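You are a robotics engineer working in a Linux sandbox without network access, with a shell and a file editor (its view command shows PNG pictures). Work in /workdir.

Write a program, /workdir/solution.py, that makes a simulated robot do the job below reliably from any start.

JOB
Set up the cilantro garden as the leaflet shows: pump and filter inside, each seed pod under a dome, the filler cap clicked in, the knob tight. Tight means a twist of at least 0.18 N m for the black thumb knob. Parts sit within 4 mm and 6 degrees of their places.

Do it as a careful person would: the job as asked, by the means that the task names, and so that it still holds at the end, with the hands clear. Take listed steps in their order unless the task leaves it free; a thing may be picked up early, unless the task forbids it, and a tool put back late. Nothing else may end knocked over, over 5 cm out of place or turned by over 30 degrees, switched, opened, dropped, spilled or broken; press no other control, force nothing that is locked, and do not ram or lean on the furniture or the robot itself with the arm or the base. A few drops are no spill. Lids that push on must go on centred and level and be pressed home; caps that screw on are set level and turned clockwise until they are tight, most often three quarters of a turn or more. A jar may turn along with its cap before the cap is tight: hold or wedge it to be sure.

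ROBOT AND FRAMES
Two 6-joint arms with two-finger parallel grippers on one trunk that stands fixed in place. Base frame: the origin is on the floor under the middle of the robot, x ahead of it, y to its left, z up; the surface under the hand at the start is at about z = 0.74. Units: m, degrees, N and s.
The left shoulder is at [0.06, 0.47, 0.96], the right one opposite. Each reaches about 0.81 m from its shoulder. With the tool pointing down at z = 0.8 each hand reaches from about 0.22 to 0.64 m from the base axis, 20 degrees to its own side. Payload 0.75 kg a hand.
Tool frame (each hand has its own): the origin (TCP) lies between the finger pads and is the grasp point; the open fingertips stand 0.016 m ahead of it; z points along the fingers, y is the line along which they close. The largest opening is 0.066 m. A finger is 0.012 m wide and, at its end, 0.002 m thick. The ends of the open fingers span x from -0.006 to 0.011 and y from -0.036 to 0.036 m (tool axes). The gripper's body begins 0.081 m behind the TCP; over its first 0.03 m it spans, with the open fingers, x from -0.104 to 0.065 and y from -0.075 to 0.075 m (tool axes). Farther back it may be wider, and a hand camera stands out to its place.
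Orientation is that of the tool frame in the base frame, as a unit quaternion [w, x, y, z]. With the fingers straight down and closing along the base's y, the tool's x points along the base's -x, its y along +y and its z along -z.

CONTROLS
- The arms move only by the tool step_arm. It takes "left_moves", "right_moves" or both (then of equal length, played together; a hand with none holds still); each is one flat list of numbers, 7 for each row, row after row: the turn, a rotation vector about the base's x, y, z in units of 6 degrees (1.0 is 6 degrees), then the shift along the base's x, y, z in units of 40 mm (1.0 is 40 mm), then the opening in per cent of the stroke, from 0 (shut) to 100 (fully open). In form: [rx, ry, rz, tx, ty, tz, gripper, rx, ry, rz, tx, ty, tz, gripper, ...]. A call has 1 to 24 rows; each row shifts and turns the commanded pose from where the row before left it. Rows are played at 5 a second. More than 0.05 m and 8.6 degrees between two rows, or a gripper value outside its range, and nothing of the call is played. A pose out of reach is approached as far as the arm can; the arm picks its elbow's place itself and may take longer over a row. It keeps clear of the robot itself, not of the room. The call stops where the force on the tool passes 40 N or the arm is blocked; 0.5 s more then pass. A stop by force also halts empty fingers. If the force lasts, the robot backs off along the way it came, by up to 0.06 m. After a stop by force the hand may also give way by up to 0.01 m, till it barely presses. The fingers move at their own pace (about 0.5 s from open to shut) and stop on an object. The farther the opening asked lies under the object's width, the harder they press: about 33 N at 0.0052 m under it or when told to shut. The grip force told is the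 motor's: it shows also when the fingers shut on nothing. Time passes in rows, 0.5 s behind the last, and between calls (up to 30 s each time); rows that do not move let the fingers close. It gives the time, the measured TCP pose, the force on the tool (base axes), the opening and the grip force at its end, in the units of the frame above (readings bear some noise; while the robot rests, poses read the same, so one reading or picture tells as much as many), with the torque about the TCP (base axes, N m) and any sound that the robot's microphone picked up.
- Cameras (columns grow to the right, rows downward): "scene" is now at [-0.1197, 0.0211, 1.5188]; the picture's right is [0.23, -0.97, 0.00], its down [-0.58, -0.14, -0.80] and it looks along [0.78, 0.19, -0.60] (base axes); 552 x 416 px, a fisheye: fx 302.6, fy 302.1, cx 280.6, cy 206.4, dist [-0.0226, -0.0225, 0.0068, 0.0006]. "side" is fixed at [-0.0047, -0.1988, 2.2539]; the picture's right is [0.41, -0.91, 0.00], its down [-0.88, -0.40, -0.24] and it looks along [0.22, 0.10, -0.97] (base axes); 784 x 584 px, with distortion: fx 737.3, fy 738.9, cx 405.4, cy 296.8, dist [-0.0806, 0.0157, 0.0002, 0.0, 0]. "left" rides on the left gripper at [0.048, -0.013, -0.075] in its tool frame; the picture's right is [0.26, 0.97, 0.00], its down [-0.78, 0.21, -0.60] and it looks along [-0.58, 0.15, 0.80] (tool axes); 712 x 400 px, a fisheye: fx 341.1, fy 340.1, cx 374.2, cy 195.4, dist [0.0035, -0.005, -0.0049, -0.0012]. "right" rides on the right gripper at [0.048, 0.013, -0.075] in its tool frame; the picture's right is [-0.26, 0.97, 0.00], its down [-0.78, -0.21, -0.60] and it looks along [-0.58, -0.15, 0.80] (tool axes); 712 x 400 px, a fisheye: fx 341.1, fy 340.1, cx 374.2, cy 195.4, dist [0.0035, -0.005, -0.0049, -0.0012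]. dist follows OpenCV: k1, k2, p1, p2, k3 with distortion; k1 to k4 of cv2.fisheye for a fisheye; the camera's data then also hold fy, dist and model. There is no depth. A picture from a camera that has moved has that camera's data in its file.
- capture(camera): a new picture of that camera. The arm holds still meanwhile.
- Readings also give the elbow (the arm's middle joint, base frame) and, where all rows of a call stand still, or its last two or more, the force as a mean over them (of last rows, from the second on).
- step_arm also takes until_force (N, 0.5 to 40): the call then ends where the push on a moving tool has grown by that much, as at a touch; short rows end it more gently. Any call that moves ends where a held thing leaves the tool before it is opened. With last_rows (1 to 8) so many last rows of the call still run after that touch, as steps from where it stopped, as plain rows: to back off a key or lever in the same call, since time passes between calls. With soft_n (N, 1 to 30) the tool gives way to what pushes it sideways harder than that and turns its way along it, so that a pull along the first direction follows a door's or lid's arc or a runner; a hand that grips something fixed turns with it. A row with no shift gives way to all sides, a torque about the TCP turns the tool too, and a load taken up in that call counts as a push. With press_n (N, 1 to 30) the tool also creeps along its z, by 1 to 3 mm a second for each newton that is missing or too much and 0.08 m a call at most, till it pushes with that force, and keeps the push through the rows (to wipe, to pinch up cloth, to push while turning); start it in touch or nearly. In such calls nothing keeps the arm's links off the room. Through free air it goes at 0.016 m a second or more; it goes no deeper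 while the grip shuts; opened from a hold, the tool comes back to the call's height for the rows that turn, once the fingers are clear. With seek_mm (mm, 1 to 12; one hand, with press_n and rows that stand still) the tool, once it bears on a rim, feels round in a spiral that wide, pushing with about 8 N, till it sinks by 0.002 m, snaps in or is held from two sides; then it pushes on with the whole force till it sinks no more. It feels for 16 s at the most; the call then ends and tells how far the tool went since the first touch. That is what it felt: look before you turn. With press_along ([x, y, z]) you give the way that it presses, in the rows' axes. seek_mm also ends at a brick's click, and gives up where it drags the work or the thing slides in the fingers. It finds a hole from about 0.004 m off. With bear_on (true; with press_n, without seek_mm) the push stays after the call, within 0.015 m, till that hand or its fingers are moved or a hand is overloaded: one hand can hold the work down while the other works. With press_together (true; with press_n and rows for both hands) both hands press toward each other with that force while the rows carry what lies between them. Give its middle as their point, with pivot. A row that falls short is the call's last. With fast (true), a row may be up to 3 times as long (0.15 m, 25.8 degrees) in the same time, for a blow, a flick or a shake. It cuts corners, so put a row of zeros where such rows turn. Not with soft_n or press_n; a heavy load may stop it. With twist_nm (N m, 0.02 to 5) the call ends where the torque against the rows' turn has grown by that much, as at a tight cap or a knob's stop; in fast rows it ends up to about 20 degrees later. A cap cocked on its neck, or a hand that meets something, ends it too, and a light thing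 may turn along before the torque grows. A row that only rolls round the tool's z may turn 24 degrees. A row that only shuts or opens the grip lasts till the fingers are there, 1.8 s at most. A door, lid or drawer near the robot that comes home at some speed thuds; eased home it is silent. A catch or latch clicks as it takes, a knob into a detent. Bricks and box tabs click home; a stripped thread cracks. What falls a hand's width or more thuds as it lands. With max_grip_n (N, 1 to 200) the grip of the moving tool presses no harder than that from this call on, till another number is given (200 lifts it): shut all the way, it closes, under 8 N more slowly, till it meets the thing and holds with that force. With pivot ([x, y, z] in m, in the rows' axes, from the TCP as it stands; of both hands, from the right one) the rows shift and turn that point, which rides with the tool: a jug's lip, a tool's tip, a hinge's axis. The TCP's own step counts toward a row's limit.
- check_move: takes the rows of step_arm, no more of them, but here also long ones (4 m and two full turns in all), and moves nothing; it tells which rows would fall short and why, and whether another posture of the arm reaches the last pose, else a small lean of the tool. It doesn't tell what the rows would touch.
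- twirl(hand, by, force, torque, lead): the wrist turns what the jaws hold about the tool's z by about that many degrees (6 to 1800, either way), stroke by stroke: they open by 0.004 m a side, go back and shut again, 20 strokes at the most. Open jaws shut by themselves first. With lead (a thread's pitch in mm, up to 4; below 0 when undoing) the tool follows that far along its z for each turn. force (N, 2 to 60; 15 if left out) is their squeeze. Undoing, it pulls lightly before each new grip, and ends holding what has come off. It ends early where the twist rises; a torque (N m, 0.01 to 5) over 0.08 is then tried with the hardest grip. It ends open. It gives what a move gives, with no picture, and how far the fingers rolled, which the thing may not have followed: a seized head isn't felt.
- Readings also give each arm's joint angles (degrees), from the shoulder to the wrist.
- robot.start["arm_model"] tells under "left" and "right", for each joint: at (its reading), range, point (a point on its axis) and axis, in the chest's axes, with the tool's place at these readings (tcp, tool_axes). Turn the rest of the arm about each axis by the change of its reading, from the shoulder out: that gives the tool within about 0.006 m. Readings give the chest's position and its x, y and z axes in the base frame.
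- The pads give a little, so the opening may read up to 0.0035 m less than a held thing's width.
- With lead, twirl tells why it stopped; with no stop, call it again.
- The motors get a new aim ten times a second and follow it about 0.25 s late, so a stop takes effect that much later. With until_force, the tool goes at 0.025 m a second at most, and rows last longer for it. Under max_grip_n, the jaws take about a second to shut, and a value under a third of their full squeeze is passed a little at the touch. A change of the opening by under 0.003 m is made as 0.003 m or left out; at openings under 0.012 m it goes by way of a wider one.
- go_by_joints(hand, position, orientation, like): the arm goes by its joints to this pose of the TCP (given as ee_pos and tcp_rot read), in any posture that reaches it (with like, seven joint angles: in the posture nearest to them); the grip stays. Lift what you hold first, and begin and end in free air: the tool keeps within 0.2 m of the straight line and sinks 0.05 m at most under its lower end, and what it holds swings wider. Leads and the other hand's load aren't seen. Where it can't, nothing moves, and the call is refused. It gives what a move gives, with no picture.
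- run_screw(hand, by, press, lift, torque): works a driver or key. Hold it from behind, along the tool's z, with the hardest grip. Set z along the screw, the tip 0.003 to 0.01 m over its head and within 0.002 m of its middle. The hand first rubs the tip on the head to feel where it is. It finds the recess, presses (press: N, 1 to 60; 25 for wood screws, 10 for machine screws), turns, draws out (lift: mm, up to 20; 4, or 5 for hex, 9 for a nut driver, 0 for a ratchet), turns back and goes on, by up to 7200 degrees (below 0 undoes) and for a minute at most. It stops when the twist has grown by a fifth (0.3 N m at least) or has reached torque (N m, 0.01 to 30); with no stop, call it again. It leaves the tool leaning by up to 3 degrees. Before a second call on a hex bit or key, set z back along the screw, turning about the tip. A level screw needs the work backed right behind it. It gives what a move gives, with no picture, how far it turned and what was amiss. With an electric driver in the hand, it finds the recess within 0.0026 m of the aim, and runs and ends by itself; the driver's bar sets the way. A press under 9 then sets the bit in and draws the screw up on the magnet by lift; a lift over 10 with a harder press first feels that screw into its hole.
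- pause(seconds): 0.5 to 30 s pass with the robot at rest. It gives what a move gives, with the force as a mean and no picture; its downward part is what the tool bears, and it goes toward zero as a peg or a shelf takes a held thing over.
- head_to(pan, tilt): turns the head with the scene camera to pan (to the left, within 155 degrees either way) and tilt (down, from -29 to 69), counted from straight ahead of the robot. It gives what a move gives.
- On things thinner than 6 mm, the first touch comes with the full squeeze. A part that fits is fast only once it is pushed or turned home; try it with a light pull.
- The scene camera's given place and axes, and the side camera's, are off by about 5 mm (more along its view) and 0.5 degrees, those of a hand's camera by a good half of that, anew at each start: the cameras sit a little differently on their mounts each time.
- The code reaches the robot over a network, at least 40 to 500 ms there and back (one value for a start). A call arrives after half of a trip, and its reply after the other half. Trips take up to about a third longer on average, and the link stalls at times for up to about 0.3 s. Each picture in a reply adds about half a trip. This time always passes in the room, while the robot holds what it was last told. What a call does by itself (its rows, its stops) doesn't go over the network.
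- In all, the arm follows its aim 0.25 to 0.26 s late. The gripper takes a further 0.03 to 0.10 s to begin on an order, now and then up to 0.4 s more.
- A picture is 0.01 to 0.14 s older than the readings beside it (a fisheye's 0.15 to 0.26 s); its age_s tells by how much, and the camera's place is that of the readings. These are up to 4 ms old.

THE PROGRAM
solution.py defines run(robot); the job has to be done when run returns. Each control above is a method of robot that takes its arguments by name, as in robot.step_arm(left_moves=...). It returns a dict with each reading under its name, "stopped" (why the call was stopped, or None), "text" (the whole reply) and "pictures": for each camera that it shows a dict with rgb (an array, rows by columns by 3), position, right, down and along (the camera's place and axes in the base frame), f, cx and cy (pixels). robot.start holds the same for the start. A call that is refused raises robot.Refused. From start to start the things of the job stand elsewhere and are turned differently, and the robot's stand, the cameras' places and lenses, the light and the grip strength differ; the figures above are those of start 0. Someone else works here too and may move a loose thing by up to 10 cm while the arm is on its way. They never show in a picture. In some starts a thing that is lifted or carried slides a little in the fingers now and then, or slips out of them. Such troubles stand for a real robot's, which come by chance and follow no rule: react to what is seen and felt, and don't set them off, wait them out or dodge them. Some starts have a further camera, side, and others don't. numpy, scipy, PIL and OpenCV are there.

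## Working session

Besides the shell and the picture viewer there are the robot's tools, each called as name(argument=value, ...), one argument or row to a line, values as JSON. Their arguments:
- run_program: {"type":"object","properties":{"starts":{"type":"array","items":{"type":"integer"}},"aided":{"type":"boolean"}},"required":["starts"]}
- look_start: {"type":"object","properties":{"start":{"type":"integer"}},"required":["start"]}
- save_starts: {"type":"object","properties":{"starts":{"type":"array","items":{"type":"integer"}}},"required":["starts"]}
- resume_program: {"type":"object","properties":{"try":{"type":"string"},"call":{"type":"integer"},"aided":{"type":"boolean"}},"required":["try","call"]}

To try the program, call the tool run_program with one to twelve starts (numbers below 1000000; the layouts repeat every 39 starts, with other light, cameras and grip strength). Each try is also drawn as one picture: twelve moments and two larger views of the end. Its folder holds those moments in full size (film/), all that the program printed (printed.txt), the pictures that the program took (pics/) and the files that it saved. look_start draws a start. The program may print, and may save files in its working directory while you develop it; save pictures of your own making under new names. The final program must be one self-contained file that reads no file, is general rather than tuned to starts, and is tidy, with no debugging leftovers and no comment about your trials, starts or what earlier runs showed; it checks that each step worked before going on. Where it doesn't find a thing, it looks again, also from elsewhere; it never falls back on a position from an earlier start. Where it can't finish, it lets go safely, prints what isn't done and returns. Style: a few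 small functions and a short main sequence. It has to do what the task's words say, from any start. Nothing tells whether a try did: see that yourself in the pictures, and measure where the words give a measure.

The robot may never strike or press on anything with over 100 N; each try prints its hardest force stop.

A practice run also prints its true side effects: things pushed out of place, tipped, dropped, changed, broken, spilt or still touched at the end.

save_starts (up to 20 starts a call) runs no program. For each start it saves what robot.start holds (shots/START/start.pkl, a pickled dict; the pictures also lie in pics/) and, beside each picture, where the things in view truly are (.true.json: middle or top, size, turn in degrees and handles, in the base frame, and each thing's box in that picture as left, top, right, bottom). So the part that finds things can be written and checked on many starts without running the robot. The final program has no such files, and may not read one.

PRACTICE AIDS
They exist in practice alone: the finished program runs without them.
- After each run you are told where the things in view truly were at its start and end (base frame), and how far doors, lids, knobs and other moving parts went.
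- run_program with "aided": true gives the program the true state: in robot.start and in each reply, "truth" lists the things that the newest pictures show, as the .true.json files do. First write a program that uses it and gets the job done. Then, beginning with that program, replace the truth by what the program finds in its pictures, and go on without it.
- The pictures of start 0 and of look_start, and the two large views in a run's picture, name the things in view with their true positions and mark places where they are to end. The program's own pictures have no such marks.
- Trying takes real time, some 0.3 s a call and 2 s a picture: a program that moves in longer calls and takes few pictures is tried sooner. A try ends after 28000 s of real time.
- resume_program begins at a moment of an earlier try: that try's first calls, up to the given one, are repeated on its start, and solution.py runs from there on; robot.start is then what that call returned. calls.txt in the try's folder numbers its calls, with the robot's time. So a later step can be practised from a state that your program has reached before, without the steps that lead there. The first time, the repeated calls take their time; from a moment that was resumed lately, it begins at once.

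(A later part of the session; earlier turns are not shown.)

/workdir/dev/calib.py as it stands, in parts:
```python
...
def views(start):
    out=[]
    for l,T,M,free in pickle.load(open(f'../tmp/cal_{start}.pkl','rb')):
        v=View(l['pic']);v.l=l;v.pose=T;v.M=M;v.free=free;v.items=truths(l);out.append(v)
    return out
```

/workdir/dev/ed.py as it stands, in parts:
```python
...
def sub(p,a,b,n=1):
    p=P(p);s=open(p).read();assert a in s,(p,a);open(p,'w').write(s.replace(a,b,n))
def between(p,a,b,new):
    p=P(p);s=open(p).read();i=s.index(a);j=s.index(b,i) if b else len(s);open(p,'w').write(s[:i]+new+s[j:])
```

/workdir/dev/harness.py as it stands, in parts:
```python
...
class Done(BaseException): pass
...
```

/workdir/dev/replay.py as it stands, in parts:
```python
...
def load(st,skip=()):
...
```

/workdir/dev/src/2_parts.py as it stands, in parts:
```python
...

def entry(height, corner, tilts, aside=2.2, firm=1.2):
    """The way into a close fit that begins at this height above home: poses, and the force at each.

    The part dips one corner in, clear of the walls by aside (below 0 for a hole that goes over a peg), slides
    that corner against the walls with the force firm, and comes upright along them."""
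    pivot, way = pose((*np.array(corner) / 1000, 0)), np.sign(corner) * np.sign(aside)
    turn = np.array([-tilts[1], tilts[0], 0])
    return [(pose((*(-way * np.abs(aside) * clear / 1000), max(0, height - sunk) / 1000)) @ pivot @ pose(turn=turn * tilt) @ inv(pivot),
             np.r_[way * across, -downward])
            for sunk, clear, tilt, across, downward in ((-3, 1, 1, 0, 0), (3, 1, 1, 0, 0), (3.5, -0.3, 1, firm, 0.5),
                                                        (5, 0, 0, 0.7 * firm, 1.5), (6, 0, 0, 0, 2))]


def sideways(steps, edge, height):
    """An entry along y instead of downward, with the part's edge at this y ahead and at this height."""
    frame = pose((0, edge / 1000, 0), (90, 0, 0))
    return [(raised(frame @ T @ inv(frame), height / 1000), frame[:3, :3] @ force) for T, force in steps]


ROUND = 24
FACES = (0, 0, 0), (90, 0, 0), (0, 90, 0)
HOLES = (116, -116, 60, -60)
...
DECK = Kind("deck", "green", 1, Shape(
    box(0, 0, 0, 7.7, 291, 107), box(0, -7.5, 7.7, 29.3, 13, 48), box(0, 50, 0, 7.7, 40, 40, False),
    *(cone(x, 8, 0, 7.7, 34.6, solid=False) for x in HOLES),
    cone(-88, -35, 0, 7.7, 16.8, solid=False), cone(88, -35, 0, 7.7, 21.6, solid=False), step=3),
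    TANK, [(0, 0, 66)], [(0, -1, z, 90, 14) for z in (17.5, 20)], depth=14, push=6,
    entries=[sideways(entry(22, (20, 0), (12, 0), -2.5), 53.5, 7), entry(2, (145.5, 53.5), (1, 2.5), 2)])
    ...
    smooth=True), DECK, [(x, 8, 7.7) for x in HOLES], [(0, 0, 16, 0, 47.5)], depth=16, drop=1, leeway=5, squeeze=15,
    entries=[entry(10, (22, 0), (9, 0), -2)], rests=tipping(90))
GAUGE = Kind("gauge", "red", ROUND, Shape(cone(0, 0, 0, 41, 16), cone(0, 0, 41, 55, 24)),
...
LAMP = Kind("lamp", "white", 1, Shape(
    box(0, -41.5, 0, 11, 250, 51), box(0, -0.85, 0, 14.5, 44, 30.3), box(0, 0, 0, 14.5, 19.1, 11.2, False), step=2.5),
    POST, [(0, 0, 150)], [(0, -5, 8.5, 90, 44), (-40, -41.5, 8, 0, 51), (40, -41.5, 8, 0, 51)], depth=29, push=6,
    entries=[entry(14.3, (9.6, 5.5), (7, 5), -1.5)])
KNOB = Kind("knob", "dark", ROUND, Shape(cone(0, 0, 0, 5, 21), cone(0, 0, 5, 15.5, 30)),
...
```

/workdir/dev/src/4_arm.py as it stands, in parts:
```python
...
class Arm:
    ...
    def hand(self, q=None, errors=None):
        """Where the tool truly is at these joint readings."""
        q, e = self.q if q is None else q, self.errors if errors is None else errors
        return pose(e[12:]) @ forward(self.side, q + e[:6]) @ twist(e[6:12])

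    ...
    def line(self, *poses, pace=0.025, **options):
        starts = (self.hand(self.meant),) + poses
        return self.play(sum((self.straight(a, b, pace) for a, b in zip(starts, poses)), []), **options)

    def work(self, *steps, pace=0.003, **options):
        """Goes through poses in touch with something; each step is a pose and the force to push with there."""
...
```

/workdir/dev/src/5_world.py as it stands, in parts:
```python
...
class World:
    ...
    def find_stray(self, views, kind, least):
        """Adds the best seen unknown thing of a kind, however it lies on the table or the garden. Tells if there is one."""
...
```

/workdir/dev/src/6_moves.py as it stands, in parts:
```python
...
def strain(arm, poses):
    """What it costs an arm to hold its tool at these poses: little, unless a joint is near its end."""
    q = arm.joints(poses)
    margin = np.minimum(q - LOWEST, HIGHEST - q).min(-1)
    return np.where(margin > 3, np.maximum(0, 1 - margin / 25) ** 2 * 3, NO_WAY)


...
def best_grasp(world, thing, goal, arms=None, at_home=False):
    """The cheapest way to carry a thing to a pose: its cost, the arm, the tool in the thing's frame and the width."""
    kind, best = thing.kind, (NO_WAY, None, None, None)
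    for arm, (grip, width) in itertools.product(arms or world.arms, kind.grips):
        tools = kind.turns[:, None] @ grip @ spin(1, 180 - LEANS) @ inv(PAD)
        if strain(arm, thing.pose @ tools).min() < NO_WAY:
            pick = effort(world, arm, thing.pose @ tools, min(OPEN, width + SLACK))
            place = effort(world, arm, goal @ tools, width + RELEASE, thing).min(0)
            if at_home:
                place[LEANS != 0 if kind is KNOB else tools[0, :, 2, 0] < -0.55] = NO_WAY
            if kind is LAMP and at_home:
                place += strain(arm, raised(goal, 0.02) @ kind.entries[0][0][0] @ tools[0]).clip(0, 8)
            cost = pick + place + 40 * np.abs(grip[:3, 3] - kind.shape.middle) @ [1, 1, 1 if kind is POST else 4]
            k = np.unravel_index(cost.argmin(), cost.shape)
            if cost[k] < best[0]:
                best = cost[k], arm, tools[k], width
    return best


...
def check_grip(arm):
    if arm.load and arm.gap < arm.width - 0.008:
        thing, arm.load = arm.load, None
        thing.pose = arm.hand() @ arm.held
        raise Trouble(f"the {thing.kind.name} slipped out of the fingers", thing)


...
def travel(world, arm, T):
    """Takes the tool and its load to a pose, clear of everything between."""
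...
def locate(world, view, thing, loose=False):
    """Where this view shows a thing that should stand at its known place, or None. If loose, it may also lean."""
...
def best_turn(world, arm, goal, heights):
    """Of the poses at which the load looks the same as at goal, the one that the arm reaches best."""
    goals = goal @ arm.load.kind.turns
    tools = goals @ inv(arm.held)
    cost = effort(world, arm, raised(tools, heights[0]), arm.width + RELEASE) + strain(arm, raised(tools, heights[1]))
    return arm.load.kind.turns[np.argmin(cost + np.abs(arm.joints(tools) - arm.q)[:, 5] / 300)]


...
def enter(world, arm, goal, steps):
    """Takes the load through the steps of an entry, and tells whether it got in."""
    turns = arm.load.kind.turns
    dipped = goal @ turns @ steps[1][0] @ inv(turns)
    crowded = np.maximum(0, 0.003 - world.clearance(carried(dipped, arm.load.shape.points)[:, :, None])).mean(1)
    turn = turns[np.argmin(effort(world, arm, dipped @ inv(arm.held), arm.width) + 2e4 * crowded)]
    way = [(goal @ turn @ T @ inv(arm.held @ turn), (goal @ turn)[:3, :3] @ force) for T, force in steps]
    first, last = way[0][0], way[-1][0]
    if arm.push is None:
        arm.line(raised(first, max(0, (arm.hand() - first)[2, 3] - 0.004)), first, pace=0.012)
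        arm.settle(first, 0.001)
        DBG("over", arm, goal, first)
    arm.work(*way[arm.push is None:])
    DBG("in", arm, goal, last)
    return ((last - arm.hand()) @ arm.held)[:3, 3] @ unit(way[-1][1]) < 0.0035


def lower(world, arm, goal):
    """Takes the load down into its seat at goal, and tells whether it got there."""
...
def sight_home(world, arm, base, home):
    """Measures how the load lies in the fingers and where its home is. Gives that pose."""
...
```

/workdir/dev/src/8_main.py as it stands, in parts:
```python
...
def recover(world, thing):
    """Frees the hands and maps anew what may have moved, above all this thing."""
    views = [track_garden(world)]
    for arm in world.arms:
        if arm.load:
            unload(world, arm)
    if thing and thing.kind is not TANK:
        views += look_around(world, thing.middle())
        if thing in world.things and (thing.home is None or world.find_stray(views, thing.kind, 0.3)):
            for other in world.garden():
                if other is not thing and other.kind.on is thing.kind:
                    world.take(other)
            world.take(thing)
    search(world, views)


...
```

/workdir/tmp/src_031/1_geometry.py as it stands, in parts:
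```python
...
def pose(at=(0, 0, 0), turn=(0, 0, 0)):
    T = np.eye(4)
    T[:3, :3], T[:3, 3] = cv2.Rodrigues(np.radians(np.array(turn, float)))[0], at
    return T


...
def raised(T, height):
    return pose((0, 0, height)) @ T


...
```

```bash
cd /workdir/runs/032_start87; ls; grep -a RESULT log.txt printed.txt; tail -5 printed.txt; cat /workdir/dev/harness.py; cat /workdir/dev/lg.sh
```

```text
calls.txt
ck0341.bin
film
film.png
log.txt
pics
printed.txt
shots.pkl
solution.py
spy.txt
v0344.jpg
v0354.jpg
v0361.jpg
v0366.jpg
v0375.jpg
v0383.jpg
v0393.jpg
v0400.jpg
v0409.jpg
v0415.jpg
v0421.jpg
v0432.jpg
v0441.jpg
v0450.jpg
v0457.jpg
v0464.jpg
v0473.jpg
v0479.jpg
v0486.jpg
v0494.jpg
v0503.jpg
log.txt:RESULT 15 9 2 1.2 1(-1.0 -0.1 -0.3 g47.5) 0(3.3 1.4 9.9 g47.5) 1(-0.5 -2.7 0.8 g47.5) 0(3.2 3.1 9.2 g47.5) 1(-2.0 0.4 1.4 g47.5)
log.txt:RESULT 15 14 4 3 1(1.5 0.7 1.3 g47.5) 1(-0.2 1.9 0.6 g47.3) 1(0.4 -2.3 -0.1 g47.3) 1(2.5 -0.1 1.0 g47.3) 1(-2.7 -1.2 0.7 g47.3)
log.txt:RESULT 6 9 2 1.2 1(-0.8 -1.5 -0.1 g47.7) 1(3.3 4.8 2.6 g48.3) 1(-0.9 -2.6 1.5 g47.9) 1(2.3 2.9 4.5 g47.7) 1(-1.6 -1.1 1.1 g47.7)
log.txt:RESULT 6 14 4 3 1(0.2 -1.8 1.2 g47.7) 1(3.5 2.1 5.0 g47.7) 1(-1.5 -0.6 2.8 g47.7) 1(0.4 2.4 1.0 g47.7) 1(-0.8 -0.9 1.7 g47.7)


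# ---- development harness
import base64, contextlib, io, pickle, traceback, time, zlib
np.set_printoptions(precision=4, suppress=True, linewidth=170)
CHECKPOINT = None
STOP_AT = None
ALLK = {k.name: k for ks in KINDS + [(PLATE,)] for k in ks}
KEYS = set()
class Done(BaseException): pass
class Spy:
    def __init__(s, robot): s.r, s.start, s.n, s.Refused, s.clock, s.truth = robot, robot.start, 0, robot.Refused, 0, None
    def __getattr__(s, name):
        def call(**k):
            t0 = time.time()
            try: out = getattr(s.r, name)(**k)
            except s.Refused as e:
                print('  REFUSED', name, e); raise
            finally: s.n += 1
            s.clock = out.get('clock', s.clock); s.last = out
            if out.get('truth'): s.truth = out['truth']
            brief = {a: (len(b) // 7 if a.endswith('_moves') else b) for a, b in k.items()}
            CALLS.write('%d %.1f real %.1f %s %s\n    %s\n' % (s.n, s.clock, time.time() - t0, name, brief, ' | '.join(l for l in out['text'].split('\n') if not l.startswith(('chest', 'head', 'left_elbow', 'right_elbow')))[:1500]))
            if out.get('stopped') or 'heard' in out['text'] or 'out of reach' in out['text']: print('   call', s.n, name, [l[:150] for l in out['text'].split('\n') if l.startswith(('heard', 'stopped')) or 'out of reach' in l], {k: out[k] for k in out if 'heard' in k})
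            return out
        return call
def named():
    d = {'robot': SPY}
    for n, k in ALLK.items():
        d['k' + n], d['s' + n] = k, k.shape
        for i, h in enumerate(k.homes): d['h%d' % i + n] = h
    for n, c in globals().items():
        if isinstance(c, type) and c.__module__ == __name__: d['c' + n] = c
    return d
def dumps(world):
    ids = {id(v): n for n, v in named().items()}; f = io.BytesIO(); p = pickle.Pickler(f); p.persistent_id = lambda o: ids.get(id(o))
    keep = [a.reply for a in world.arms]
    for a in world.arms: a.reply = {k: v for k, v in a.reply.items() if k != 'pictures'}
    p.dump(world)
    for a, r in zip(world.arms, keep): a.reply = r
    return zlib.compress(f.getvalue())
def loads(b):
    u = pickle.Unpickler(io.BytesIO(zlib.decompress(b))); u.persistent_load = named().get; return u.load()
def mm(T): return '(%.1f %.1f %.1f | %.1f %.1f %.1f)' % (*(untwist(T) * ([1e3] * 3 + [1] * 3)),)
def diff(A, B): return '[%.1f %.1f %.1f | %.1f %.1f %.1f]' % (*(A - B)[:3, 3] * 1e3, *untwist(A @ inv(B))[3:])
def at(T): return '<%.0f %.0f %.0f y%.0f l%.0f>' % (*T[:3, 3] * 1e3, heading(T), lean(T))
SHOTS = []
def keep(view, tag, items):
    lens = {k: v for k, v in view.lens.items() if k != 'rgb'}
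    if not hasattr(view, 'file'):
        view.file = 'v%04d.jpg' % SPY.n; cv2.imwrite(view.file, view.rgb[..., ::-1], [1, 97, cv2.IMWRITE_JPEG_SAMPLING_FACTOR, cv2.IMWRITE_JPEG_SAMPLING_FACTOR_444])
    rig = view.shot.rig
    SHOTS.append(dict(n=SPY.n, file=view.file, lens=lens, pose=view.pose.copy(), tag=tag, items=[(t.kind.name, T.copy()) for t, T in items],
        free=np.packbits(view.free), things=[(t.kind.name, t.pose.copy()) for t in WORLD.things], truth=SPY.truth,
        arm=dict(side=rig.side, q=rig.q, gap=rig.gap, mount=rig.mount, errors=rig.errors, held=rig.held, load=rig.load and rig.load.kind.name) if hasattr(rig, 'side') else None))
def DBG(what, *a):
    global WORLD
    t0 = time.process_time()
    def say(*x): print('%4d %5.0f %-7s' % (SPY.n, SPY.clock, what), *x)
    if what == 'world': WORLD = a[0]
    elif what == 'step':
        say('=====', a[1], 'cpu %.0f' % time.process_time()); open('ck%04d.bin' % SPY.n, 'wb').write(dumps(a[0]))
        if a[1] == 'surveyed':
            print('    ', ' '.join(t.kind.name + at(t.pose) for t in a[0].things))
            for arm in a[0].arms: print('    ', (arm.errors * ([1] * 6 + [1e3] * 3 + [1] * 3 + [1e3] * 3)).round(1))
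        if a[1] == STOP_AT: raise Done()
    elif what == 'found':
        if SPY.n > 50 or a[1] < 0.25: say(a[0].kind.name, at(a[0].pose), '%.2f' % a[1])
    elif what == 'route':
        if a[1] or a[2] < 0.008 or a[0] > 0.2 or a[3]: say('rise %.2f bow %.2f clear %.3f beyond %.0f' % a)
    elif what == 'map': say(len(a[0].things), 'things')
    elif what == 'view': keep(a[0], 'view', [])
    elif what == 'locate': say(a[1].kind.name, 'share %.2f' % a[3], diff(a[2], a[1].pose)); keep(a[0], 'loc %s %.2f' % (a[1].kind.name, a[3]), [(a[1], a[2])])
    elif what == 'hold': say(a[1].kind.name, 'share %.2f' % a[3], diff(a[2], a[4])); keep(a[0], 'hold %s %.2f' % (a[1].kind.name, a[3]), [(a[1], a[2])])
    elif what == 'grip': say(a[1].kind.name, a[0].side, 'gap %.1f' % (a[0].gap * 1e3), 'grip', a[0].reply[a[0].side + '_grip_force'], diff(a[0].hand(), a[2]))
    elif what in ('over', 'in'): say(a[0].load.kind.name, 'to home', mm(inv(a[1]) @ a[0].hand() @ a[0].held), 'to aim', mm(inv(a[2] @ a[0].held) @ a[0].hand() @ a[0].held), 'gap %.1f' % (a[0].gap * 1e3), 'F', a[0].force, a[0].reply['stopped'] or '')
    elif what == 'plan': say(a[0].kind.name, at(a[0].pose), 'cost %.1f' % a[1][0], a[1][1] and (a[1][1].side, at(a[0].pose @ a[1][2]), a[1][3]))
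    elif what == 'pull': say(diff(a[0].hand(), a[1]), 'gap %.1f' % (a[0].gap * 1e3), 'F', a[0].force, a[0].reply['stopped'] or '')
    elif what == 'pulls': say(a[0], at(a[1][0]), at(a[1][8]), at(a[1][-1]), [t.kind.name for t in a[2]], a[3][0].side)
    else: say(*(at(x) if isinstance(x, np.ndarray) and x.shape == (4, 4) else x for x in a))
def run(robot):
    global SPY, CALLS, WORLD
    f = open('log.txt', 'w', buffering=1); CALLS = open('spy.txt', 'w', buffering=1); t0 = time.time(); SPY = Spy(robot)
    with contextlib.redirect_stdout(f):
        try:
            if CHECKPOINT:
                SPY.n, WORLD = CHECKPOINT[0], loads(base64.b64decode(CHECKPOINT[1])); WORLD.tight = False; assemble(WORLD); withdraw(WORLD)
            else: main(SPY)
            DBG('view', WORLD.picture())
        except Done: pass
        except Exception: print(traceback.format_exc())
        print('END call %d clock %.0f real time %.0f cpu %.0f' % (SPY.n, SPY.clock, time.time() - t0, time.process_time()))
        print('TRUTH', [(t['name'][-6:], t['centre'], t.get('yaw')) for t in SPY.truth or []])
    f.close(); CALLS.close(); pickle.dump(SHOTS, open('shots.pkl', 'wb'))
lg () 
{ 
    awk -v a=$2 -v b=$3 '{ if ($1+0>0 && $1!="call") n=$1+0; if (n>=a && n<=b) print }' 031_start$1/log.txt | sed -E 's/to aim \([^)]*\)//; s/ +/ /g; s/to home//; s/^ ?([0-9]+) [0-9]+/\1/' | grep -vE "locate (deck|tank)|route" | cut -c1-${4:-110}
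}
```

```bash
cd /workdir/dev; . ~/.env; cat ed.py build.py; python - <<'E'
from ed import *
sub(2, "entries=[entry(10, (22, 0), (9, 0), -2)]", "entries=[entry(10, (22, 0), (14, 0), -4, 3)]")
E
cat > x_lamp.py <<'E'

def insert(world, arm, base, home):
    kind = arm.load.kind
    home = home @ best_turn(world, arm, base.pose @ home, (kind.drop, kind.depth + ABOVE))
    travel(world, arm, raised(base.pose @ home, kind.depth + ABOVE) @ inv(arm.held))
    for tilts, aside, firm in (((7, 5), (1.5, 1.5), 1.2), ((7, 5), (3.5, 2.3), 3), ((10, 8), (3.5, 2.3), 3), ((4, 4), (3.5, 2.3), 3)):
        kind.entries = [entry(14.3, (9.6, 5.5), tilts, -np.array(aside), firm)]; res = []
        for x, y in ((0, 0), (0, 1.5), (0, -1.5), (2.5, 0), (-2.5, 0)):
            if not res or y < 0: seen = sight_home(world, arm, base, home)
            goal = seen @ pose((x / 1000, y / 1000, 0))
            travel(world, arm, raised(goal, kind.depth + ABOVE) @ inv(arm.held))
            ok = lower(world, arm, goal)
            res.append('%d(%.1f %.1f %.1f g%.1f)' % (ok, *((inv(seen) @ arm.hand() @ arm.held)[:3, 3] * 1e3), arm.gap * 1e3))
            arm.work((raised(arm.hand(), 0.02), (0, 0, 0)), pace=0.007)
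            arm.line(raised(seen, kind.depth + ABOVE) @ inv(arm.held), pace=0.012)
            check_grip(arm)
        print('RESULT', tilts, aside, firm, *res)
    raise Done()
E
ls ../runs/031_start87/ck* ../runs/031_start86/ck* | tail -45 | tr '\n' ' '; python build.py ck=../runs/031_start87/ck0585.bin extra=x_lamp.py; . lg.sh; cd ../runs; lg 87 585 640
```

```text
import glob
def P(n): return glob.glob(f'/workdir/dev/src/{n}_*.py')[0] if isinstance(n,int) else n
def sub(p,a,b,n=1):
    p=P(p);s=open(p).read();assert a in s,(p,a);open(p,'w').write(s.replace(a,b,n))
def between(p,a,b,new):
    p=P(p);s=open(p).read();i=s.index(a);j=s.index(b,i) if b else len(s);open(p,'w').write(s[:i]+new+s[j:])
"""build.py [ck=runs/NNN/ckXXXX.bin] [stop=name] [extra=file] | final"""
import glob,sys,base64,re
o=dict(a.split('=') if '=' in a else (a,1) for a in sys.argv[1:])
src=''.join(open(f).read() for f in sorted(glob.glob('/workdir/dev/src/[1-8]_*.py')))
if 'final' in o:
    src=''.join(l for l in src.splitlines(True) if not l.strip().startswith('DBG(')).replace('def main(robot)','def run(robot)').rstrip()+'\n'
else:
    h=open('/workdir/dev/harness.py').read()
    if 'ck' in o:
        f=glob.glob(o['ck'])[0];h=h.replace('CHECKPOINT = None','CHECKPOINT = (%d, %r)'%(int(re.findall(r'ck(\d+)',f)[-1]),base64.b64encode(open(f,'rb').read()).decode()))
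    if 'stop' in o: h=h.replace('STOP_AT = None','STOP_AT = %r'%o['stop'])
    src+=h+(open(o['extra']).read() if 'extra' in o else '')
compile(src,'s','exec');open('/workdir/solution.py','w').write(src);print(len(src.splitlines()),'lines',len(src))
../runs/031_start86/ck0048.bin ../runs/031_start86/ck0064.bin ../runs/031_start86/ck0124.bin ../runs/031_start86/ck0149.bin ../runs/031_start86/ck0177.bin ../runs/031_start86/ck0197.bin ../runs/031_start86/ck0216.bin ../runs/031_start86/ck0238.bin ../runs/031_start86/ck0261.bin ../runs/031_start86/ck0281.bin ../runs/031_start86/ck0302.bin ../runs/031_start86/ck0324.bin ../runs/031_start86/ck0345.bin ../runs/031_start86/ck0368.bin ../runs/031_start86/ck0388.bin ../runs/031_start86/ck0410.bin ../runs/031_start86/ck0432.bin ../runs/031_start86/ck0461.bin ../runs/031_start86/ck0487.bin ../runs/031_start86/ck0510.bin ../runs/031_start86/ck0535.bin ../runs/031_start86/ck0625.bin ../runs/031_start86/ck0655.bin ../runs/031_start87/ck0048.bin ../runs/031_start87/ck0123.bin ../runs/031_start87/ck0146.bin ../runs/031_start87/ck0174.bin ../runs/031_start87/ck0196.bin ../runs/031_start87/ck0216.bin ../runs/031_start87/ck0237.bin ../runs/031_start87/ck0260.bin ../runs/031_start87/ck0278.bin ../runs/031_start87/ck0300.bin ../runs/031_start87/ck0321.bin ../runs/031_start87/ck0341.bin ../runs/031_start87/ck0394.bin ../runs/031_start87/ck0415.bin ../runs/031_start87/ck0439.bin ../runs/031_start87/ck0461.bin ../runs/031_start87/ck0511.bin ../runs/031_start87/ck0536.bin ../runs/031_start87/ck0559.bin ../runs/031_start87/ck0585.bin ../runs/031_start87/ck0632.bin ../runs/031_start87/ck0648.bin 1853 lines 489319
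585 locate post share 0.94 [0.7 -0.8 -2.2 | -0.1 0.1 -1.0]
585 seat post (0.5 1.4 -2.5 | -0.2 0.0 -0.8) 3.1
585 step ===== lamp cpu 99
585 plan lamp <478 372 740 y-95 l0> cost 2.6 ('left', '<476 372 760 y175 l180>', 0.044)
589 locate post share 0.66 [0.3 -0.2 -1.6 | -0.2 0.0 -1.4]
592 locate lamp share 0.96 [-1.1 -0.2 0.9 | 0.2 0.2 0.1]
597 grip lamp left gap 43.5 grip 31.0 [0.4 0.8 -0.7 | -0.2 0.1 0.7]
601 hold lamp share 0.95 [0.8 0.3 -0.5 | 0.2 1.1 0.9]
602 locate post share 0.00 [0.2 -0.2 -1.6 | -0.2 0.0 -1.4]
602 recall [0.0 0.0 0.0 | -0.0 -0.0 0.0]
606 over lamp  (2.3 2.1 16.1 | -4.9 7.0 -0.3) gap 43.5 F [ 3.6 -6.1 2. ] 
607 in lamp  (0.5 -1.2 17.2 | 0.7 -0.9 -0.2) gap 43.5 F [ 2.2 -3.5 8.9] 
610 hold lamp share 0.95 [0.1 0.0 -0.1 | 0.1 -0.3 0.0]
611 locate post share 0.00 [0.2 -0.2 -1.6 | -0.2 0.0 -1.4]
611 recall [0.0 0.0 0.0 | -0.0 0.0 0.0]
615 over lamp  (0.7 -0.6 20.4 | -5.4 7.2 0.0) gap 43.5 F [-0.1 -1.4 -2.2] 
616 in lamp  (1.3 -0.4 17.4 | 0.9 -0.6 -0.4) gap 43.5 F [ 2.7 -4.1 7.3] 
619 hold lamp share 0.94 [0.0 0.0 -0.0 | 0.1 -0.1 0.0]
620 locate post share 0.00 [0.2 -0.2 -1.6 | -0.2 0.0 -1.4]
620 recall [0.0 0.0 0.0 | 0.0 0.0 0.0]
624 over lamp  (1.6 0.2 17.7 | -4.9 6.9 0.2) gap 43.5 F [ 5.4 -6.6 -0.7] 
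625 in lamp  (-1.1 -0.7 4.0 | -0.3 0.5 -0.2) gap 43.5 F [ 4.6 -4.7 -0.7] 
626 in lamp  (-0.9 -0.3 1.2 | 0.2 0.2 -0.1) gap 43.5 F [-0.88 1.73 11.57] 
632 locate lamp share 0.94 [-2.4 0.8 -0.2 | 0.2 -3.0 0.1]
632 locate post share 0.63 [0.1 -0.2 -0.2 | -0.2 -1.2 -0.2]
632 seat lamp (-0.5 0.8 -0.0 | 1.8 0.3 0.3) 1.3
632 step ===== knob cpu 105
632 plan knob <303 346 740 y-2 l0> cost 2.7 ('left', '<303 345 760 y58 l180>', 0.03)
636 locate lamp share 0.40 [-0.7 0.7 -0.2 | 0.4 -1.2 -0.4]
Trouble: the lamp is not where it was
```

resume_program(
  try="031_start87",
  call=585,
  aided=true,
)

```text
start 87: the program ran to its end; ended at 1520 s after 356 calls; force stops 0; side effects: none; picture: runs/033_start87/film.png
truly, at the start (base frame, m): garden tank middle [0.427, 0.03, 0.78], turned -90.0 degrees; water pump middle [0.633, 0.193, 0.762], turned -51.0 degrees; blue filter middle [0.228, 0.486, 0.759], turned 164.0 degrees; green deck middle [0.249, 0.027, 0.755], turned -95.0 degrees; net basket middle [0.454, -0.238, 0.762], turned -133.0 degrees; cilantro seed pod middle [0.388, -0.378, 0.764], turned -36.0 degrees; clear dome middle [0.569, -0.04, 0.759], turned -158.0 degrees; net basket middle [0.545, -0.423, 0.762], turned -66.0 degrees; cilantro seed pod middle [0.472, -0.161, 0.764], turned -2.0 degrees; clear dome middle [0.265, -0.349, 0.759], turned 147.0 degrees; net basket middle [0.49, -0.345, 0.762], turned -137.0 degrees; cilantro seed pod middle [0.55, -0.131, 0.764], turned 22.0 degrees; clear dome middle [0.373, -0.231, 0.759], turned -66.0 degrees; net basket middle [0.39, -0.505, 0.762], turned 77.0 degrees; cilantro seed pod middle [0.412, -0.154, 0.764], turned -168.0 degrees; clear dome middle [0.291, -0.223, 0.759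], turned -68.0 degrees
truly, at the end (base frame, m): garden tank middle [0.321, 0.056, 0.78], turned -82.0 degrees; green deck middle [0.321, 0.057, 0.821], turned -82.0 degrees; net basket middle [0.338, -0.001, 0.802], turned -96.0 degrees; cilantro seed pod middle [0.347, -0.057, 0.808], turned -1.0 degrees; clear dome middle [0.569, -0.04, 0.759], turned -158.0 degrees; net basket middle [0.312, 0.173, 0.802], turned 53.0 degrees; cilantro seed pod middle [0.312, 0.172, 0.808], turned 17.0 degrees; clear dome middle [0.265, -0.349, 0.759], turned 147.0 degrees; net basket middle [0.346, -0.057, 0.802], turned -88.0 degrees; cilantro seed pod middle [0.32, 0.117, 0.808], turned 58.0 degrees; clear dome middle [0.336, -0.265, 0.759], turned -69.0 degrees; net basket middle [0.32, 0.117, 0.802], turned -36.0 degrees; cilantro seed pod middle [0.338, -0.001, 0.808], turned -129.0 degrees; clear dome middle [0.291, -0.223, 0.759], turned -68.0 degrees; level stick middle [0.274, 0.139, 0.802], turned 127.0 degrees; lamp post middle [0.365, 0.063, 0.87], turned 98.0 degrees
```

```bash
cd /workdir/runs/033_start87; grep -a -E "RESULT|Troub|Error|peek|locate|END|File" log.txt | cut -c1-200
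```

```text
 590   939 locate  lamp share 0.83 [-1.3 -0.3 1.3 | 0.0 0.1 -0.1]
 598   953 peek    [ 0.035 -0.04  -0.03 ] -1.02
 601   957 locate  post share 0.81 [0.2 0.4 -0.8 | 0.1 -0.0 0.1]
 619   983 peek    [ 0.    0.09 -0.03] -0.99
 622   987 locate  post share 0.80 [0.7 1.3 -0.8 | 0.4 0.0 -0.3]
RESULT (7, 5) (1.5, 1.5) 1.2 0(1.6 -0.6 18.0 g51.4) 1(0.1 -0.6 1.6 g51.4) 0(1.6 -2.2 17.0 g51.4) 0(1.7 -0.2 17.2 g51.4) 1(-0.8 -1.7 0.4 g51.4)
 646  1024 peek    [ 0.    0.09 -0.03] -0.99
 649  1028 locate  post share 0.77 [0.5 0.5 -1.0 | 0.2 0.1 -0.3]
 666  1054 peek    [ 0.    0.09 -0.03] -0.99
 669  1058 locate  post share 0.54 [-0.0 0.6 -0.7 | 0.2 0.4 -0.3]
RESULT (7, 5) (3.5, 2.3) 3 0(1.1 0.0 17.3 g51.4) 0(0.3 -1.2 -6.5 g51.4) 1(-2.3 -3.5 -5.7 g51.4) 0(3.7 -0.3 2.9 g51.4) 1(-3.2 -3.3 -5.7 g51.4)
 695  1100 peek    [ 0.    0.09 -0.03] -0.99
 698  1105 locate  post share 0.56 [-0.5 1.0 -0.9 | 0.4 0.6 -0.4]
 712  1128 peek    [ 0.    0.09 -0.03] -0.99
 715  1132 locate  post share 0.54 [-0.3 0.6 -0.9 | -0.1 0.4 -0.4]
RESULT (10, 8) (3.5, 2.3) 3 0(-2.1 2.3 12.8 g51.4) 0(-1.8 2.5 12.6 g51.4) 1(-1.3 -2.5 -3.0 g51.4) 1(1.5 -0.5 -2.6 g51.4) 1(-3.1 -2.0 -0.5 g51.4)
 741  1176 peek    [ 0.035  0.09  -0.03 ] -0.93
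 744  1180 locate  post share 0.65 [0.8 1.0 -0.7 | 0.4 0.1 -0.2]
 762  1207 peek    [ 0.    0.09 -0.03] -0.96
 765  1211 locate  post share 0.38 [-0.6 2.7 -0.6 | 1.0 0.4 0.0]
Trouble: the top of the post is not where it was
 767  1216 locate  tank share 0.73 [-1.0 0.2 -0.2 | -0.0 -0.0 -1.0]
 791  1260 locate  lamp share 0.80 [-0.3 -0.3 0.9 | -0.3 -0.2 0.1]
 799  1275 peek    [-0.035 -0.04   0.   ] -1.06
 802  1279 locate  post share 0.61 [2.8 0.2 -0.1 | -0.4 0.4 0.4]
 819  1305 peek    [-0.035 -0.04   0.   ] -1.04
 822  1308 locate  post share 0.62 [4.0 1.0 0.1 | -0.0 0.2 0.0]
RESULT (7, 5) (1.5, 1.5) 1.2 1(-0.2 -1.0 -0.3 g43.5) 0(-0.1 2.2 15.9 g43.5) 1(0.7 -1.9 -1.0 g43.5) 0(4.2 -0.2 15.1 g43.5) 1(-2.0 -2.3 -0.7 g43.5)
 850  1349 peek    [-0.035 -0.04   0.   ] -1.03
 853  1353 locate  post share 0.54 [5.6 0.9 0.0 | 0.1 -0.2 -0.0]
 872  1381 peek    [-0.035 -0.04  -0.03 ] -1.05
 875  1385 locate  post share 0.22 [4.0 5.2 -0.2 | 0.1 -0.1 0.3]
Trouble: the top of the post is not where it was
 878  1393 locate  tank share 0.60 [7.6 21.3 -0.3 | 0.0 -0.0 6.6]
Trouble: there is no way to move the post
 899  1431 locate  tank share 0.66 [0.5 -0.6 -0.2 | -0.0 -0.0 0.5]
Trouble: there is no way to move the post
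 910  1454 locate  tank share 0.74 [-1.4 -0.3 -0.1 | -0.0 -0.0 0.4]
Trouble: there is no way to move the post
 921  1480 locate  tank share 0.70 [-0.1 -0.2 0.2 | -0.0 -0.0 -0.1]
Trouble: there is no way to move the post
 932  1504 locate  tank share 0.72 [-0.1 0.0 0.2 | -0.0 -0.0 -0.0]
Trouble: there is no way to move the post
  File "solution.py", line 1828, in run
  File "solution.py", line 1709, in assemble
  File "solution.py", line 1466, in install
  File "solution.py", line 1460, in choose
  File "solution.py", line 1244, in put_aside
    raise Trouble(f"there is no way to move the {thing.kind.name}", thing)
<run_path>.Trouble: there is no way to move the post
END call 941 clock 1520 real time 1159 cpu 69
```

```bash
cd /workdir/dev; cat > lg.sh <<'E'
lg () { awk -v a=$2 -v b=$3 '{ if ($1+0>0 && $1!="call") n=$1+0; if (n>=a && n<=b) print }' /workdir/runs/$1/log.txt | sed -E 's/to aim \([^)]*\)//; s/ +/ /g; s/to home//; s/^ ?([0-9]+) [0-9]+/\1/' | grep -vE "${5:-locate (deck|tank)|route}" | cut -c1-${4:-110}; }
E
. lg.sh; lg 033_start87 585 690 120 XX;  lg 033_start87 780 900 120 XX
```

```text
585 step ===== lamp cpu 1
585 plan lamp <478 372 740 y-95 l0> cost 3.6 ('left', '<441 420 758 y-95 l170>', 0.051)
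590 locate lamp share 0.83 [-1.3 -0.3 1.3 | 0.0 0.1 -0.1]
594 grip lamp left gap 51.4 grip 30.9 [-0.1 -0.1 -1.0 | 0.0 0.3 -0.3]
595 route rise 0.22 bow 0.00 clear 0.025 beyond 0
598 hold lamp share 0.88 [0.3 -0.5 0.5 | -0.1 0.2 0.0]
598 peek [ 0.035 -0.04 -0.03 ] -1.02
601 hold lamp share 0.90 [0.0 0.0 -0.1 | -0.0 0.2 0.0]
601 locate post share 0.81 [0.2 0.4 -0.8 | 0.1 -0.0 0.1]
605 over lamp  (1.7 2.4 18.0 | -5.0 7.2 0.1) gap 51.4 F [ 3.5 -3.4 -1.8] 
606 in lamp  (1.6 -0.6 18.0 | 0.5 -1.3 -0.2) gap 51.4 F [ 2.2 -2.8 2.7] 
613 over lamp  (1.9 0.9 19.5 | -4.8 6.9 -0.2) gap 51.4 F [ 3.1 -3.5 -2. ] 
614 in lamp  (-0.8 -3.0 6.0 | -0.5 0.2 0.2) gap 51.4 F [ 2.2 -3.8 -1.3] 
615 in lamp  (0.1 -2.1 1.6 | 0.1 -0.3 -0.1) gap 51.4 F [-0.13 0.9 8.88] 
619 hold lamp share 0.89 [-0.1 -0.0 -0.1 | -0.3 0.2 -0.0]
619 peek [ 0. 0.09 -0.03] -0.99
622 hold lamp share 0.89 [-0.2 0.1 -0.7 | 0.2 0.1 -0.2]
622 locate post share 0.80 [0.7 1.3 -0.8 | 0.4 0.0 -0.3]
627 over lamp  (1.2 3.7 19.6 | -4.9 7.2 0.5) gap 51.4 F [-2.4 3.3 -2.7] 
628 in lamp  (1.6 -0.7 17.0 | 0.7 -1.2 -0.3) gap 51.4 F [ 2.9 -3.2 4.4] 
635 over lamp  (1.4 1.5 19.4 | -5.0 6.8 -0.0) gap 51.4 F [ 2.9 -4.4 -1.3] 
636 in lamp  (-0.8 -0.2 17.2 | 0.4 -0.7 -0.1) gap 51.4 F [ 1.1 -2.4 3.1] 
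640 over lamp  (2.2 2.3 20.5 | -4.5 6.5 -0.3) gap 51.4 F [ 0.1 -0.2 0.5] 
641 in lamp  (-0.8 -2.2 6.4 | -0.4 0.6 -0.2) gap 51.4 F [ 2.5 -3.2 -1.7] 
642 in lamp  (1.7 -1.7 0.4 | 0.1 -0.1 -0.5) gap 51.4 F [ 0.8 -1.24 9.91] 
RESULT (7, 5) (1.5, 1.5) 1.2 0(1.6 -0.6 18.0 g51.4) 1(0.1 -0.6 1.6 g51.4) 0(1.6 -2.2 17.0 g51.4) 0(1.7 -0.2 17.2 g51.4) 
646 hold lamp share 0.93 [0.1 -0.2 0.7 | -1.0 0.3 0.1]
646 peek [ 0. 0.09 -0.03] -0.99
649 hold lamp share 0.88 [-0.0 0.1 -0.1 | 0.1 -0.1 -0.1]
649 locate post share 0.77 [0.5 0.5 -1.0 | 0.2 0.1 -0.3]
652 over lamp  (3.5 1.6 18.6 | -5.0 7.2 -0.2) gap 51.4 F [-0.6 0. -0.6] 
653 in lamp  (1.1 0.0 17.3 | 0.3 -0.9 -0.2) gap 51.4 F [ 0.4 -1.8 4.5] 
660 over lamp  (2.1 2.4 16.0 | -5.1 7.3 0.2) gap 51.4 F [ 2.5 -2.8 2.4] 
661 in lamp  (-1.6 -5.1 -2.8 | -1.0 1.4 -0.4) gap 51.4 F [ 2.2 -3.6 -0.9] 
662 in lamp  (0.3 -2.7 -6.5 | 0.0 0.5 -0.8) gap 51.4 F [ 0.14 0.97 10.72] 
666 hold lamp share 0.21 [0.5 4.3 3.9 | -10.7 -1.2 0.9]
666 peek [ 0. 0.09 -0.03] -0.99
669 hold lamp share 0.16 [0.2 -0.1 0.0 | -0.2 -0.0 0.5]
669 locate post share 0.54 [-0.0 0.6 -0.7 | 0.2 0.4 -0.3]
672 over lamp  (3.7 1.9 17.7 | -5.1 7.1 0.1) gap 51.4 F [-1.5 2. -1.9] 
673 in lamp  (-2.1 -1.7 6.9 | -0.3 0.4 -0.4) gap 51.4 F [ 1.2 -2.8 -1.4] 
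674 in lamp  (-2.3 -2.0 -5.7 | -0.3 0.4 -0.4) gap 51.4 F [ 0.5 -0.52 2.76] 
680 over lamp  (4.2 1.5 18.7 | -5.2 7.3 -0.2) gap 51.4 F [-2.3 3.5 -3. ] 
681 in lamp  (-0.8 -1.4 6.0 | -0.1 -0.0 -0.1) gap 51.4 F [ 2.3 -2.6 -3. ] 
682 in lamp  (1.2 -0.3 2.9 | 0.4 -0.7 -0.2) gap 51.4 F [-0.38 1.72 8.77] 
689 over lamp  (4.8 3.5 21.9 | -4.9 6.5 0.3) gap 51.4 F [ 2.3 -3.6 -1.1] 
690 in lamp  (-2.5 -4.2 2.2 | -0.5 0.6 -0.3) gap 51.4 F [ 2.5 -3.2 -2.6] 
788 map 22 things
788 step ===== lamp cpu 23
788 plan lamp <470 394 740 y45 l0> cost 2.7 ('left', '<477 387 759 y135 l170>', 0.044)
791 locate lamp share 0.80 [-0.3 -0.3 0.9 | -0.3 -0.2 0.1]
794 grip lamp left gap 43.5 grip 31.1 [-0.4 0.5 1.7 | 0.1 -0.1 -0.1]
795 route rise 0.22 bow 0.00 clear 0.027 beyond 0
799 hold lamp share 0.54 [0.2 -0.0 -0.7 | -0.4 1.2 0.6]
799 peek [-0.035 -0.04 0. ] -1.06
802 hold lamp share 0.51 [-0.1 -0.0 -0.3 | -0.1 0.2 0.0]
802 locate post share 0.61 [2.8 0.2 -0.1 | -0.4 0.4 0.4]
807 over lamp  (2.6 0.8 19.9 | -5.1 6.8 0.1) gap 43.5 F [ 2.8 -5.1 -1.3] 
808 in lamp  (-1.2 -0.5 6.5 | 0.1 -0.0 0.2) gap 43.5 F [ 2. -4.5 -1. ] 
809 in lamp  (-0.2 -1.0 -0.3 | 0.3 -0.2 0.1) gap 43.5 F [-0.56 0.44 7.71] 
814 over lamp  (2.2 1.4 18.5 | -5.0 7.0 -0.3) gap 43.5 F [ 3.4 -5.8 -0.3] 
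815 in lamp  (-0.1 0.7 15.9 | 0.6 -1.0 0.2) gap 43.5 F [ 1.3 -2.4 4.5] 
819 hold lamp share 0.49 [0.4 -0.0 -0.3 | 0.1 -3.4 0.0]
819 peek [-0.035 -0.04 0. ] -1.04
822 hold lamp share 0.47 [0.0 -0.0 0.2 | 0.1 -0.2 -0.0]
822 locate post share 0.62 [4.0 1.0 0.1 | -0.0 0.2 0.0]
827 over lamp  (2.6 1.7 22.0 | -5.1 6.7 0.1) gap 43.5 F [-0.4 -0.5 -3.3] 
828 in lamp  (-1.7 -1.5 5.0 | -0.0 0.6 -0.6) gap 43.5 F [ 2.7 -4.8 -0.6] 
829 in lamp  (0.7 -0.4 -1.0 | 0.8 -0.2 -0.5) gap 43.5 F [ 1.23 -2.8 11.98] 
836 over lamp  (0.9 2.8 22.0 | -4.8 7.1 -0.2) gap 43.5 F [-0.4 0.4 -3.3] 
837 in lamp  (1.7 -0.2 15.1 | 0.4 -0.6 -0.4) gap 43.5 F [ 2.3 -3.3 3.3] 
844 over lamp  (2.7 2.3 19.4 | -4.8 6.7 -0.0) gap 43.5 F [ 3.7 -5.9 -0.7] 
845 in lamp  (-0.4 -3.0 7.2 | -0.3 0.4 -0.4) gap 43.5 F [ 2.4 -4.6 0.1] 
846 in lamp  (0.5 -2.3 -0.7 | 0.1 -0.1 -0.3) gap 43.5 F [-0.42 -0.9 8.63] 
RESULT (7, 5) (1.5, 1.5) 1.2 1(-0.2 -1.0 -0.3 g43.5) 0(-0.1 2.2 15.9 g43.5) 1(0.7 -1.9 -1.0 g43.5) 0(4.2 -0.2 15.1 g43.5
850 hold lamp share 0.48 [-0.1 0.0 -0.2 | 0.0 -0.1 0.0]
850 peek [-0.035 -0.04 0. ] -1.03
853 hold lamp share 0.48 [0.0 -0.0 0.1 | 0.0 -0.1 -0.0]
853 locate post share 0.54 [5.6 0.9 0.0 | 0.1 -0.2 -0.0]
858 over lamp  (3.3 2.5 20.7 | -4.9 6.9 -0.1) gap 43.5 F [ 4.3 -6.6 0. ] 
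859 in lamp  (-1.0 -1.3 6.2 | -0.1 0.5 -0.1) gap 43.5 F [ 3.8 -5.3 -0.6] 
860 in lamp  (-0.0 -1.4 -0.7 | 0.3 0.0 0.1) gap 43.5 F [ 0.63 -1.76 9.63] 
867 over lamp  (5.1 4.4 27.9 | -4.3 5.7 -0.3) gap 43.5 F [ 2.3 -2.7 29. ] 
868 in lamp  (6.1 1.8 25.3 | 1.7 -1.8 -0.4) gap 43.5 F [ 1.9 -2.6 30.9] 
872 hold lamp share 0.55 [-0.4 0.0 3.4 | 0.7 -0.3 -0.3]
872 peek [-0.035 -0.04 -0.03 ] -1.05
875 hold lamp share 0.52 [1.4 -0.1 1.4 | -0.6 -8.6 0.4]
875 locate post share 0.22 [4.0 5.2 -0.2 | 0.1 -0.1 0.3]
Trouble: the top of the post is not where it was
878 locate tank share 0.60 [7.6 21.3 -0.3 | 0.0 -0.0 6.6]
881 hold lamp share 0.58 [0.0 0.1 0.6 | 0.6 0.1 -0.0]
888 route rise 0.00 bow 0.06 clear 0.027 beyond 0
897 found post <645 -296 747 y-3 l90> 0.31
897 map 22 things
897 step ===== post cpu 38
897 plan post <647 -296 747 y-3 l90> cost 1000.0 None
Trouble: there is no way to move the post
899 locate tank share 0.66 [0.5 -0.6 -0.2 | -0.0 -0.0 0.5]
```

View /workdir/runs/033_start87/film.png

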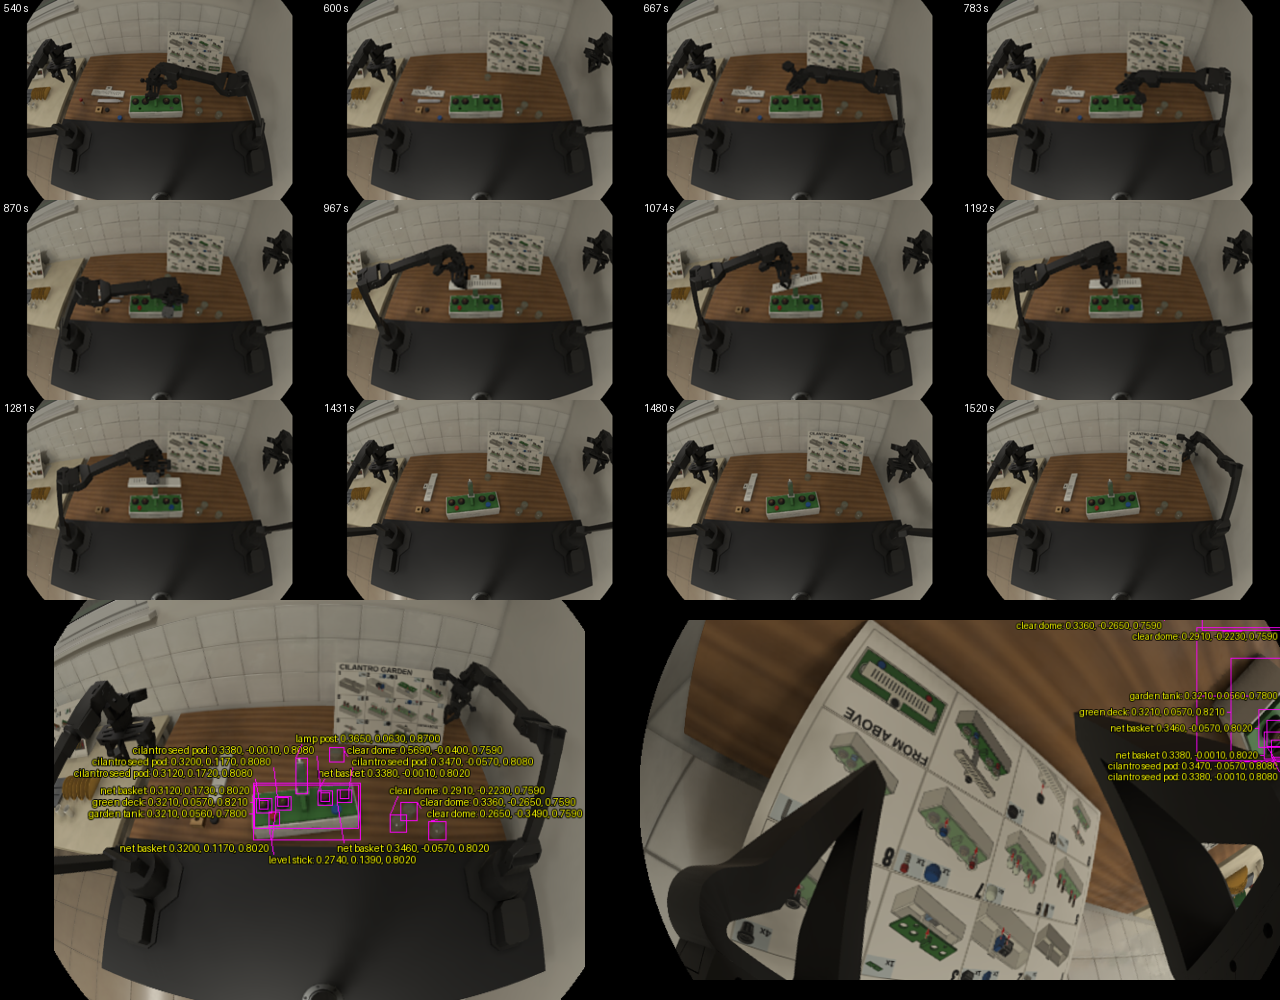

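```bash
cd /workdir/dev; . ~/.env; python - <<'E'
from ed import *
between(2, "def entry(height", "def sideways", '''def moves(pivot, tilts, *steps):
    """Poses and the force at each. A step is a shift, a share of the tilts that lower +x and +y about pivot, and a force."""
    pivot, turn = pose((*np.array(pivot) / 1000, 0)), np.array([-tilts[1], tilts[0], 0])
    return [(pose(np.array(shift) / 1000) @ pivot @ pose(turn=turn * share) @ inv(pivot), np.array(force))
            for shift, share, force in steps]


def entry(height, corner, tilts, aside=2.2, firm=1.2):
    """The way into a close fit that begins at this height above home.

    The part dips one corner in, clear of the walls by aside (below 0 for a hole that goes over a peg), slides
    that corner against the walls with the force firm, and comes upright along them."""
    way = np.sign(corner) * np.sign(aside)
    return moves(corner, tilts, *(((*(-way * abs(aside) * clear), max(0, height - sunk)), tilt, (*(way * across), -downward))
                                  for sunk, clear, tilt, across, downward in (
        (-3, 1, 1, 0, 0), (3, 1, 1, 0, 0), (3.5, -0.3, 1, firm, 0.5), (5, 0, 0, 0.7 * firm, 1.5), (6, 0, 0, 0, 2))))


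''')
sub(2, "entries=[entry(14.3, (9.6, 5.5), (7, 5), -1.5)])", "entries=[OVER_STUD, OVER_TENON])")
sub(2, "ROUND = 24\n", '''# Tilted so, with the top of its hole against the stud, the lamp has the bottom of its hole in line with the tenon.
OVER_TENON = moves((0, 0), (14, 11), ((2, 0, 22), 1, (0, 1, 0)), ((2.5, 0, 16), 1, (0, 1.2, 0)), ((0, 0, 16), 1, (-1.5, 1, 0)),
                   ((0, 0, 13.5), 0.5, (-1.5, 0, -1)), ((0, 0, 10), 0, (-1, 0, -1.5)), ((0, 0, 9), 0, (0, 0, -2)))
OVER_STUD = moves((0, 0), (0, 0), ((0, 0, 35), 0, (0, 0, 0)), ((0, 0, 23), 0, (0, 0, -0.5)))
ROUND = 24
MIRRORS = np.array([np.diag([x, y, 1.0, 1.0]) for x in (1, -1) for y in (1, -1)])
''')
sub(6, '''            if kind is LAMP and at_home:
                place += strain(arm, raised(goal, 0.02) @ kind.entries[0][0][0] @ tools[0]).clip(0, 8)
''', '''                place += 6 * (kind is LAMP and grip[0, 3] != 0)
''')
sub(6, '''    turns = arm.load.kind.turns
    dipped''', '''    kind = arm.load.kind
    turns = kind.turns if len(kind.turns) == ROUND or kind is DECK else MIRRORS
    dipped''')
sub(8, '''        if thing in world.things and (thing.home is None or world.find_stray(views, thing.kind, 0.3)):
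''', '''        if thing in world.things and (thing.home is None or all(locate(world, view, thing, True) is None for view in views[1:])
                                      and world.find_stray(views, thing.kind, 0.3)):
''')
E
cat > x_lamp.py <<'E'

def tenon(z, tilts=(14, 11), f=1.0):
    return moves((0, 0), tilts, ((2, 0, 22), 1, (0, f, 0)), ((2.5, 0, z), 1, (0, 1.2 * f, 0)), ((0, 0, z), 1, (-1.5 * f, f, 0)),
                   ((0, 0, z - 2.5), 0.5, (-1.5 * f, 0, -1)), ((0, 0, 10), 0, (-f, 0, -1.5)), ((0, 0, 9), 0, (0, 0, -2)))
def insert(world, arm, base, home):
    kind = arm.load.kind
    home = home @ best_turn(world, arm, base.pose @ home, (kind.drop, kind.depth + ABOVE))
    travel(world, arm, raised(base.pose @ home, kind.depth + ABOVE) @ inv(arm.held))
    for name, steps in (('A', tenon(16)), ('B', tenon(13.5, f=1.3)), ('C', entry(16.5, (9.6, 5.5), (8, 5), -1.7, 2))):
        kind.entries = [OVER_STUD, steps]; res = []
        for x, y in ((0, 0), (0, 1.5), (0, -1.5), (2.5, 0), (-2.5, 0)):
            if not res or y < 0: seen = sight_home(world, arm, base, home)
            goal = seen @ pose((x / 1000, y / 1000, 0))
            travel(world, arm, raised(goal, kind.depth + ABOVE) @ inv(arm.held))
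            ok = lower(world, arm, goal)
            res.append('%d(%.1f %.1f %.1f)' % (ok, *((inv(seen) @ arm.hand() @ arm.held)[:3, 3] * 1e3)))
            arm.work((raised(arm.hand(), 0.02), (0, 0, 0)), pace=0.007)
            arm.line(raised(seen, kind.depth + ABOVE) @ inv(arm.held), pace=0.012)
            check_grip(arm)
        print('RESULT', name, *res)
    raise Done()
def recover(world, thing): raise Done()
E
python build.py ck=../runs/031_start87/ck0585.bin extra=x_lamp.py
```

```text
1868 lines 490382
```

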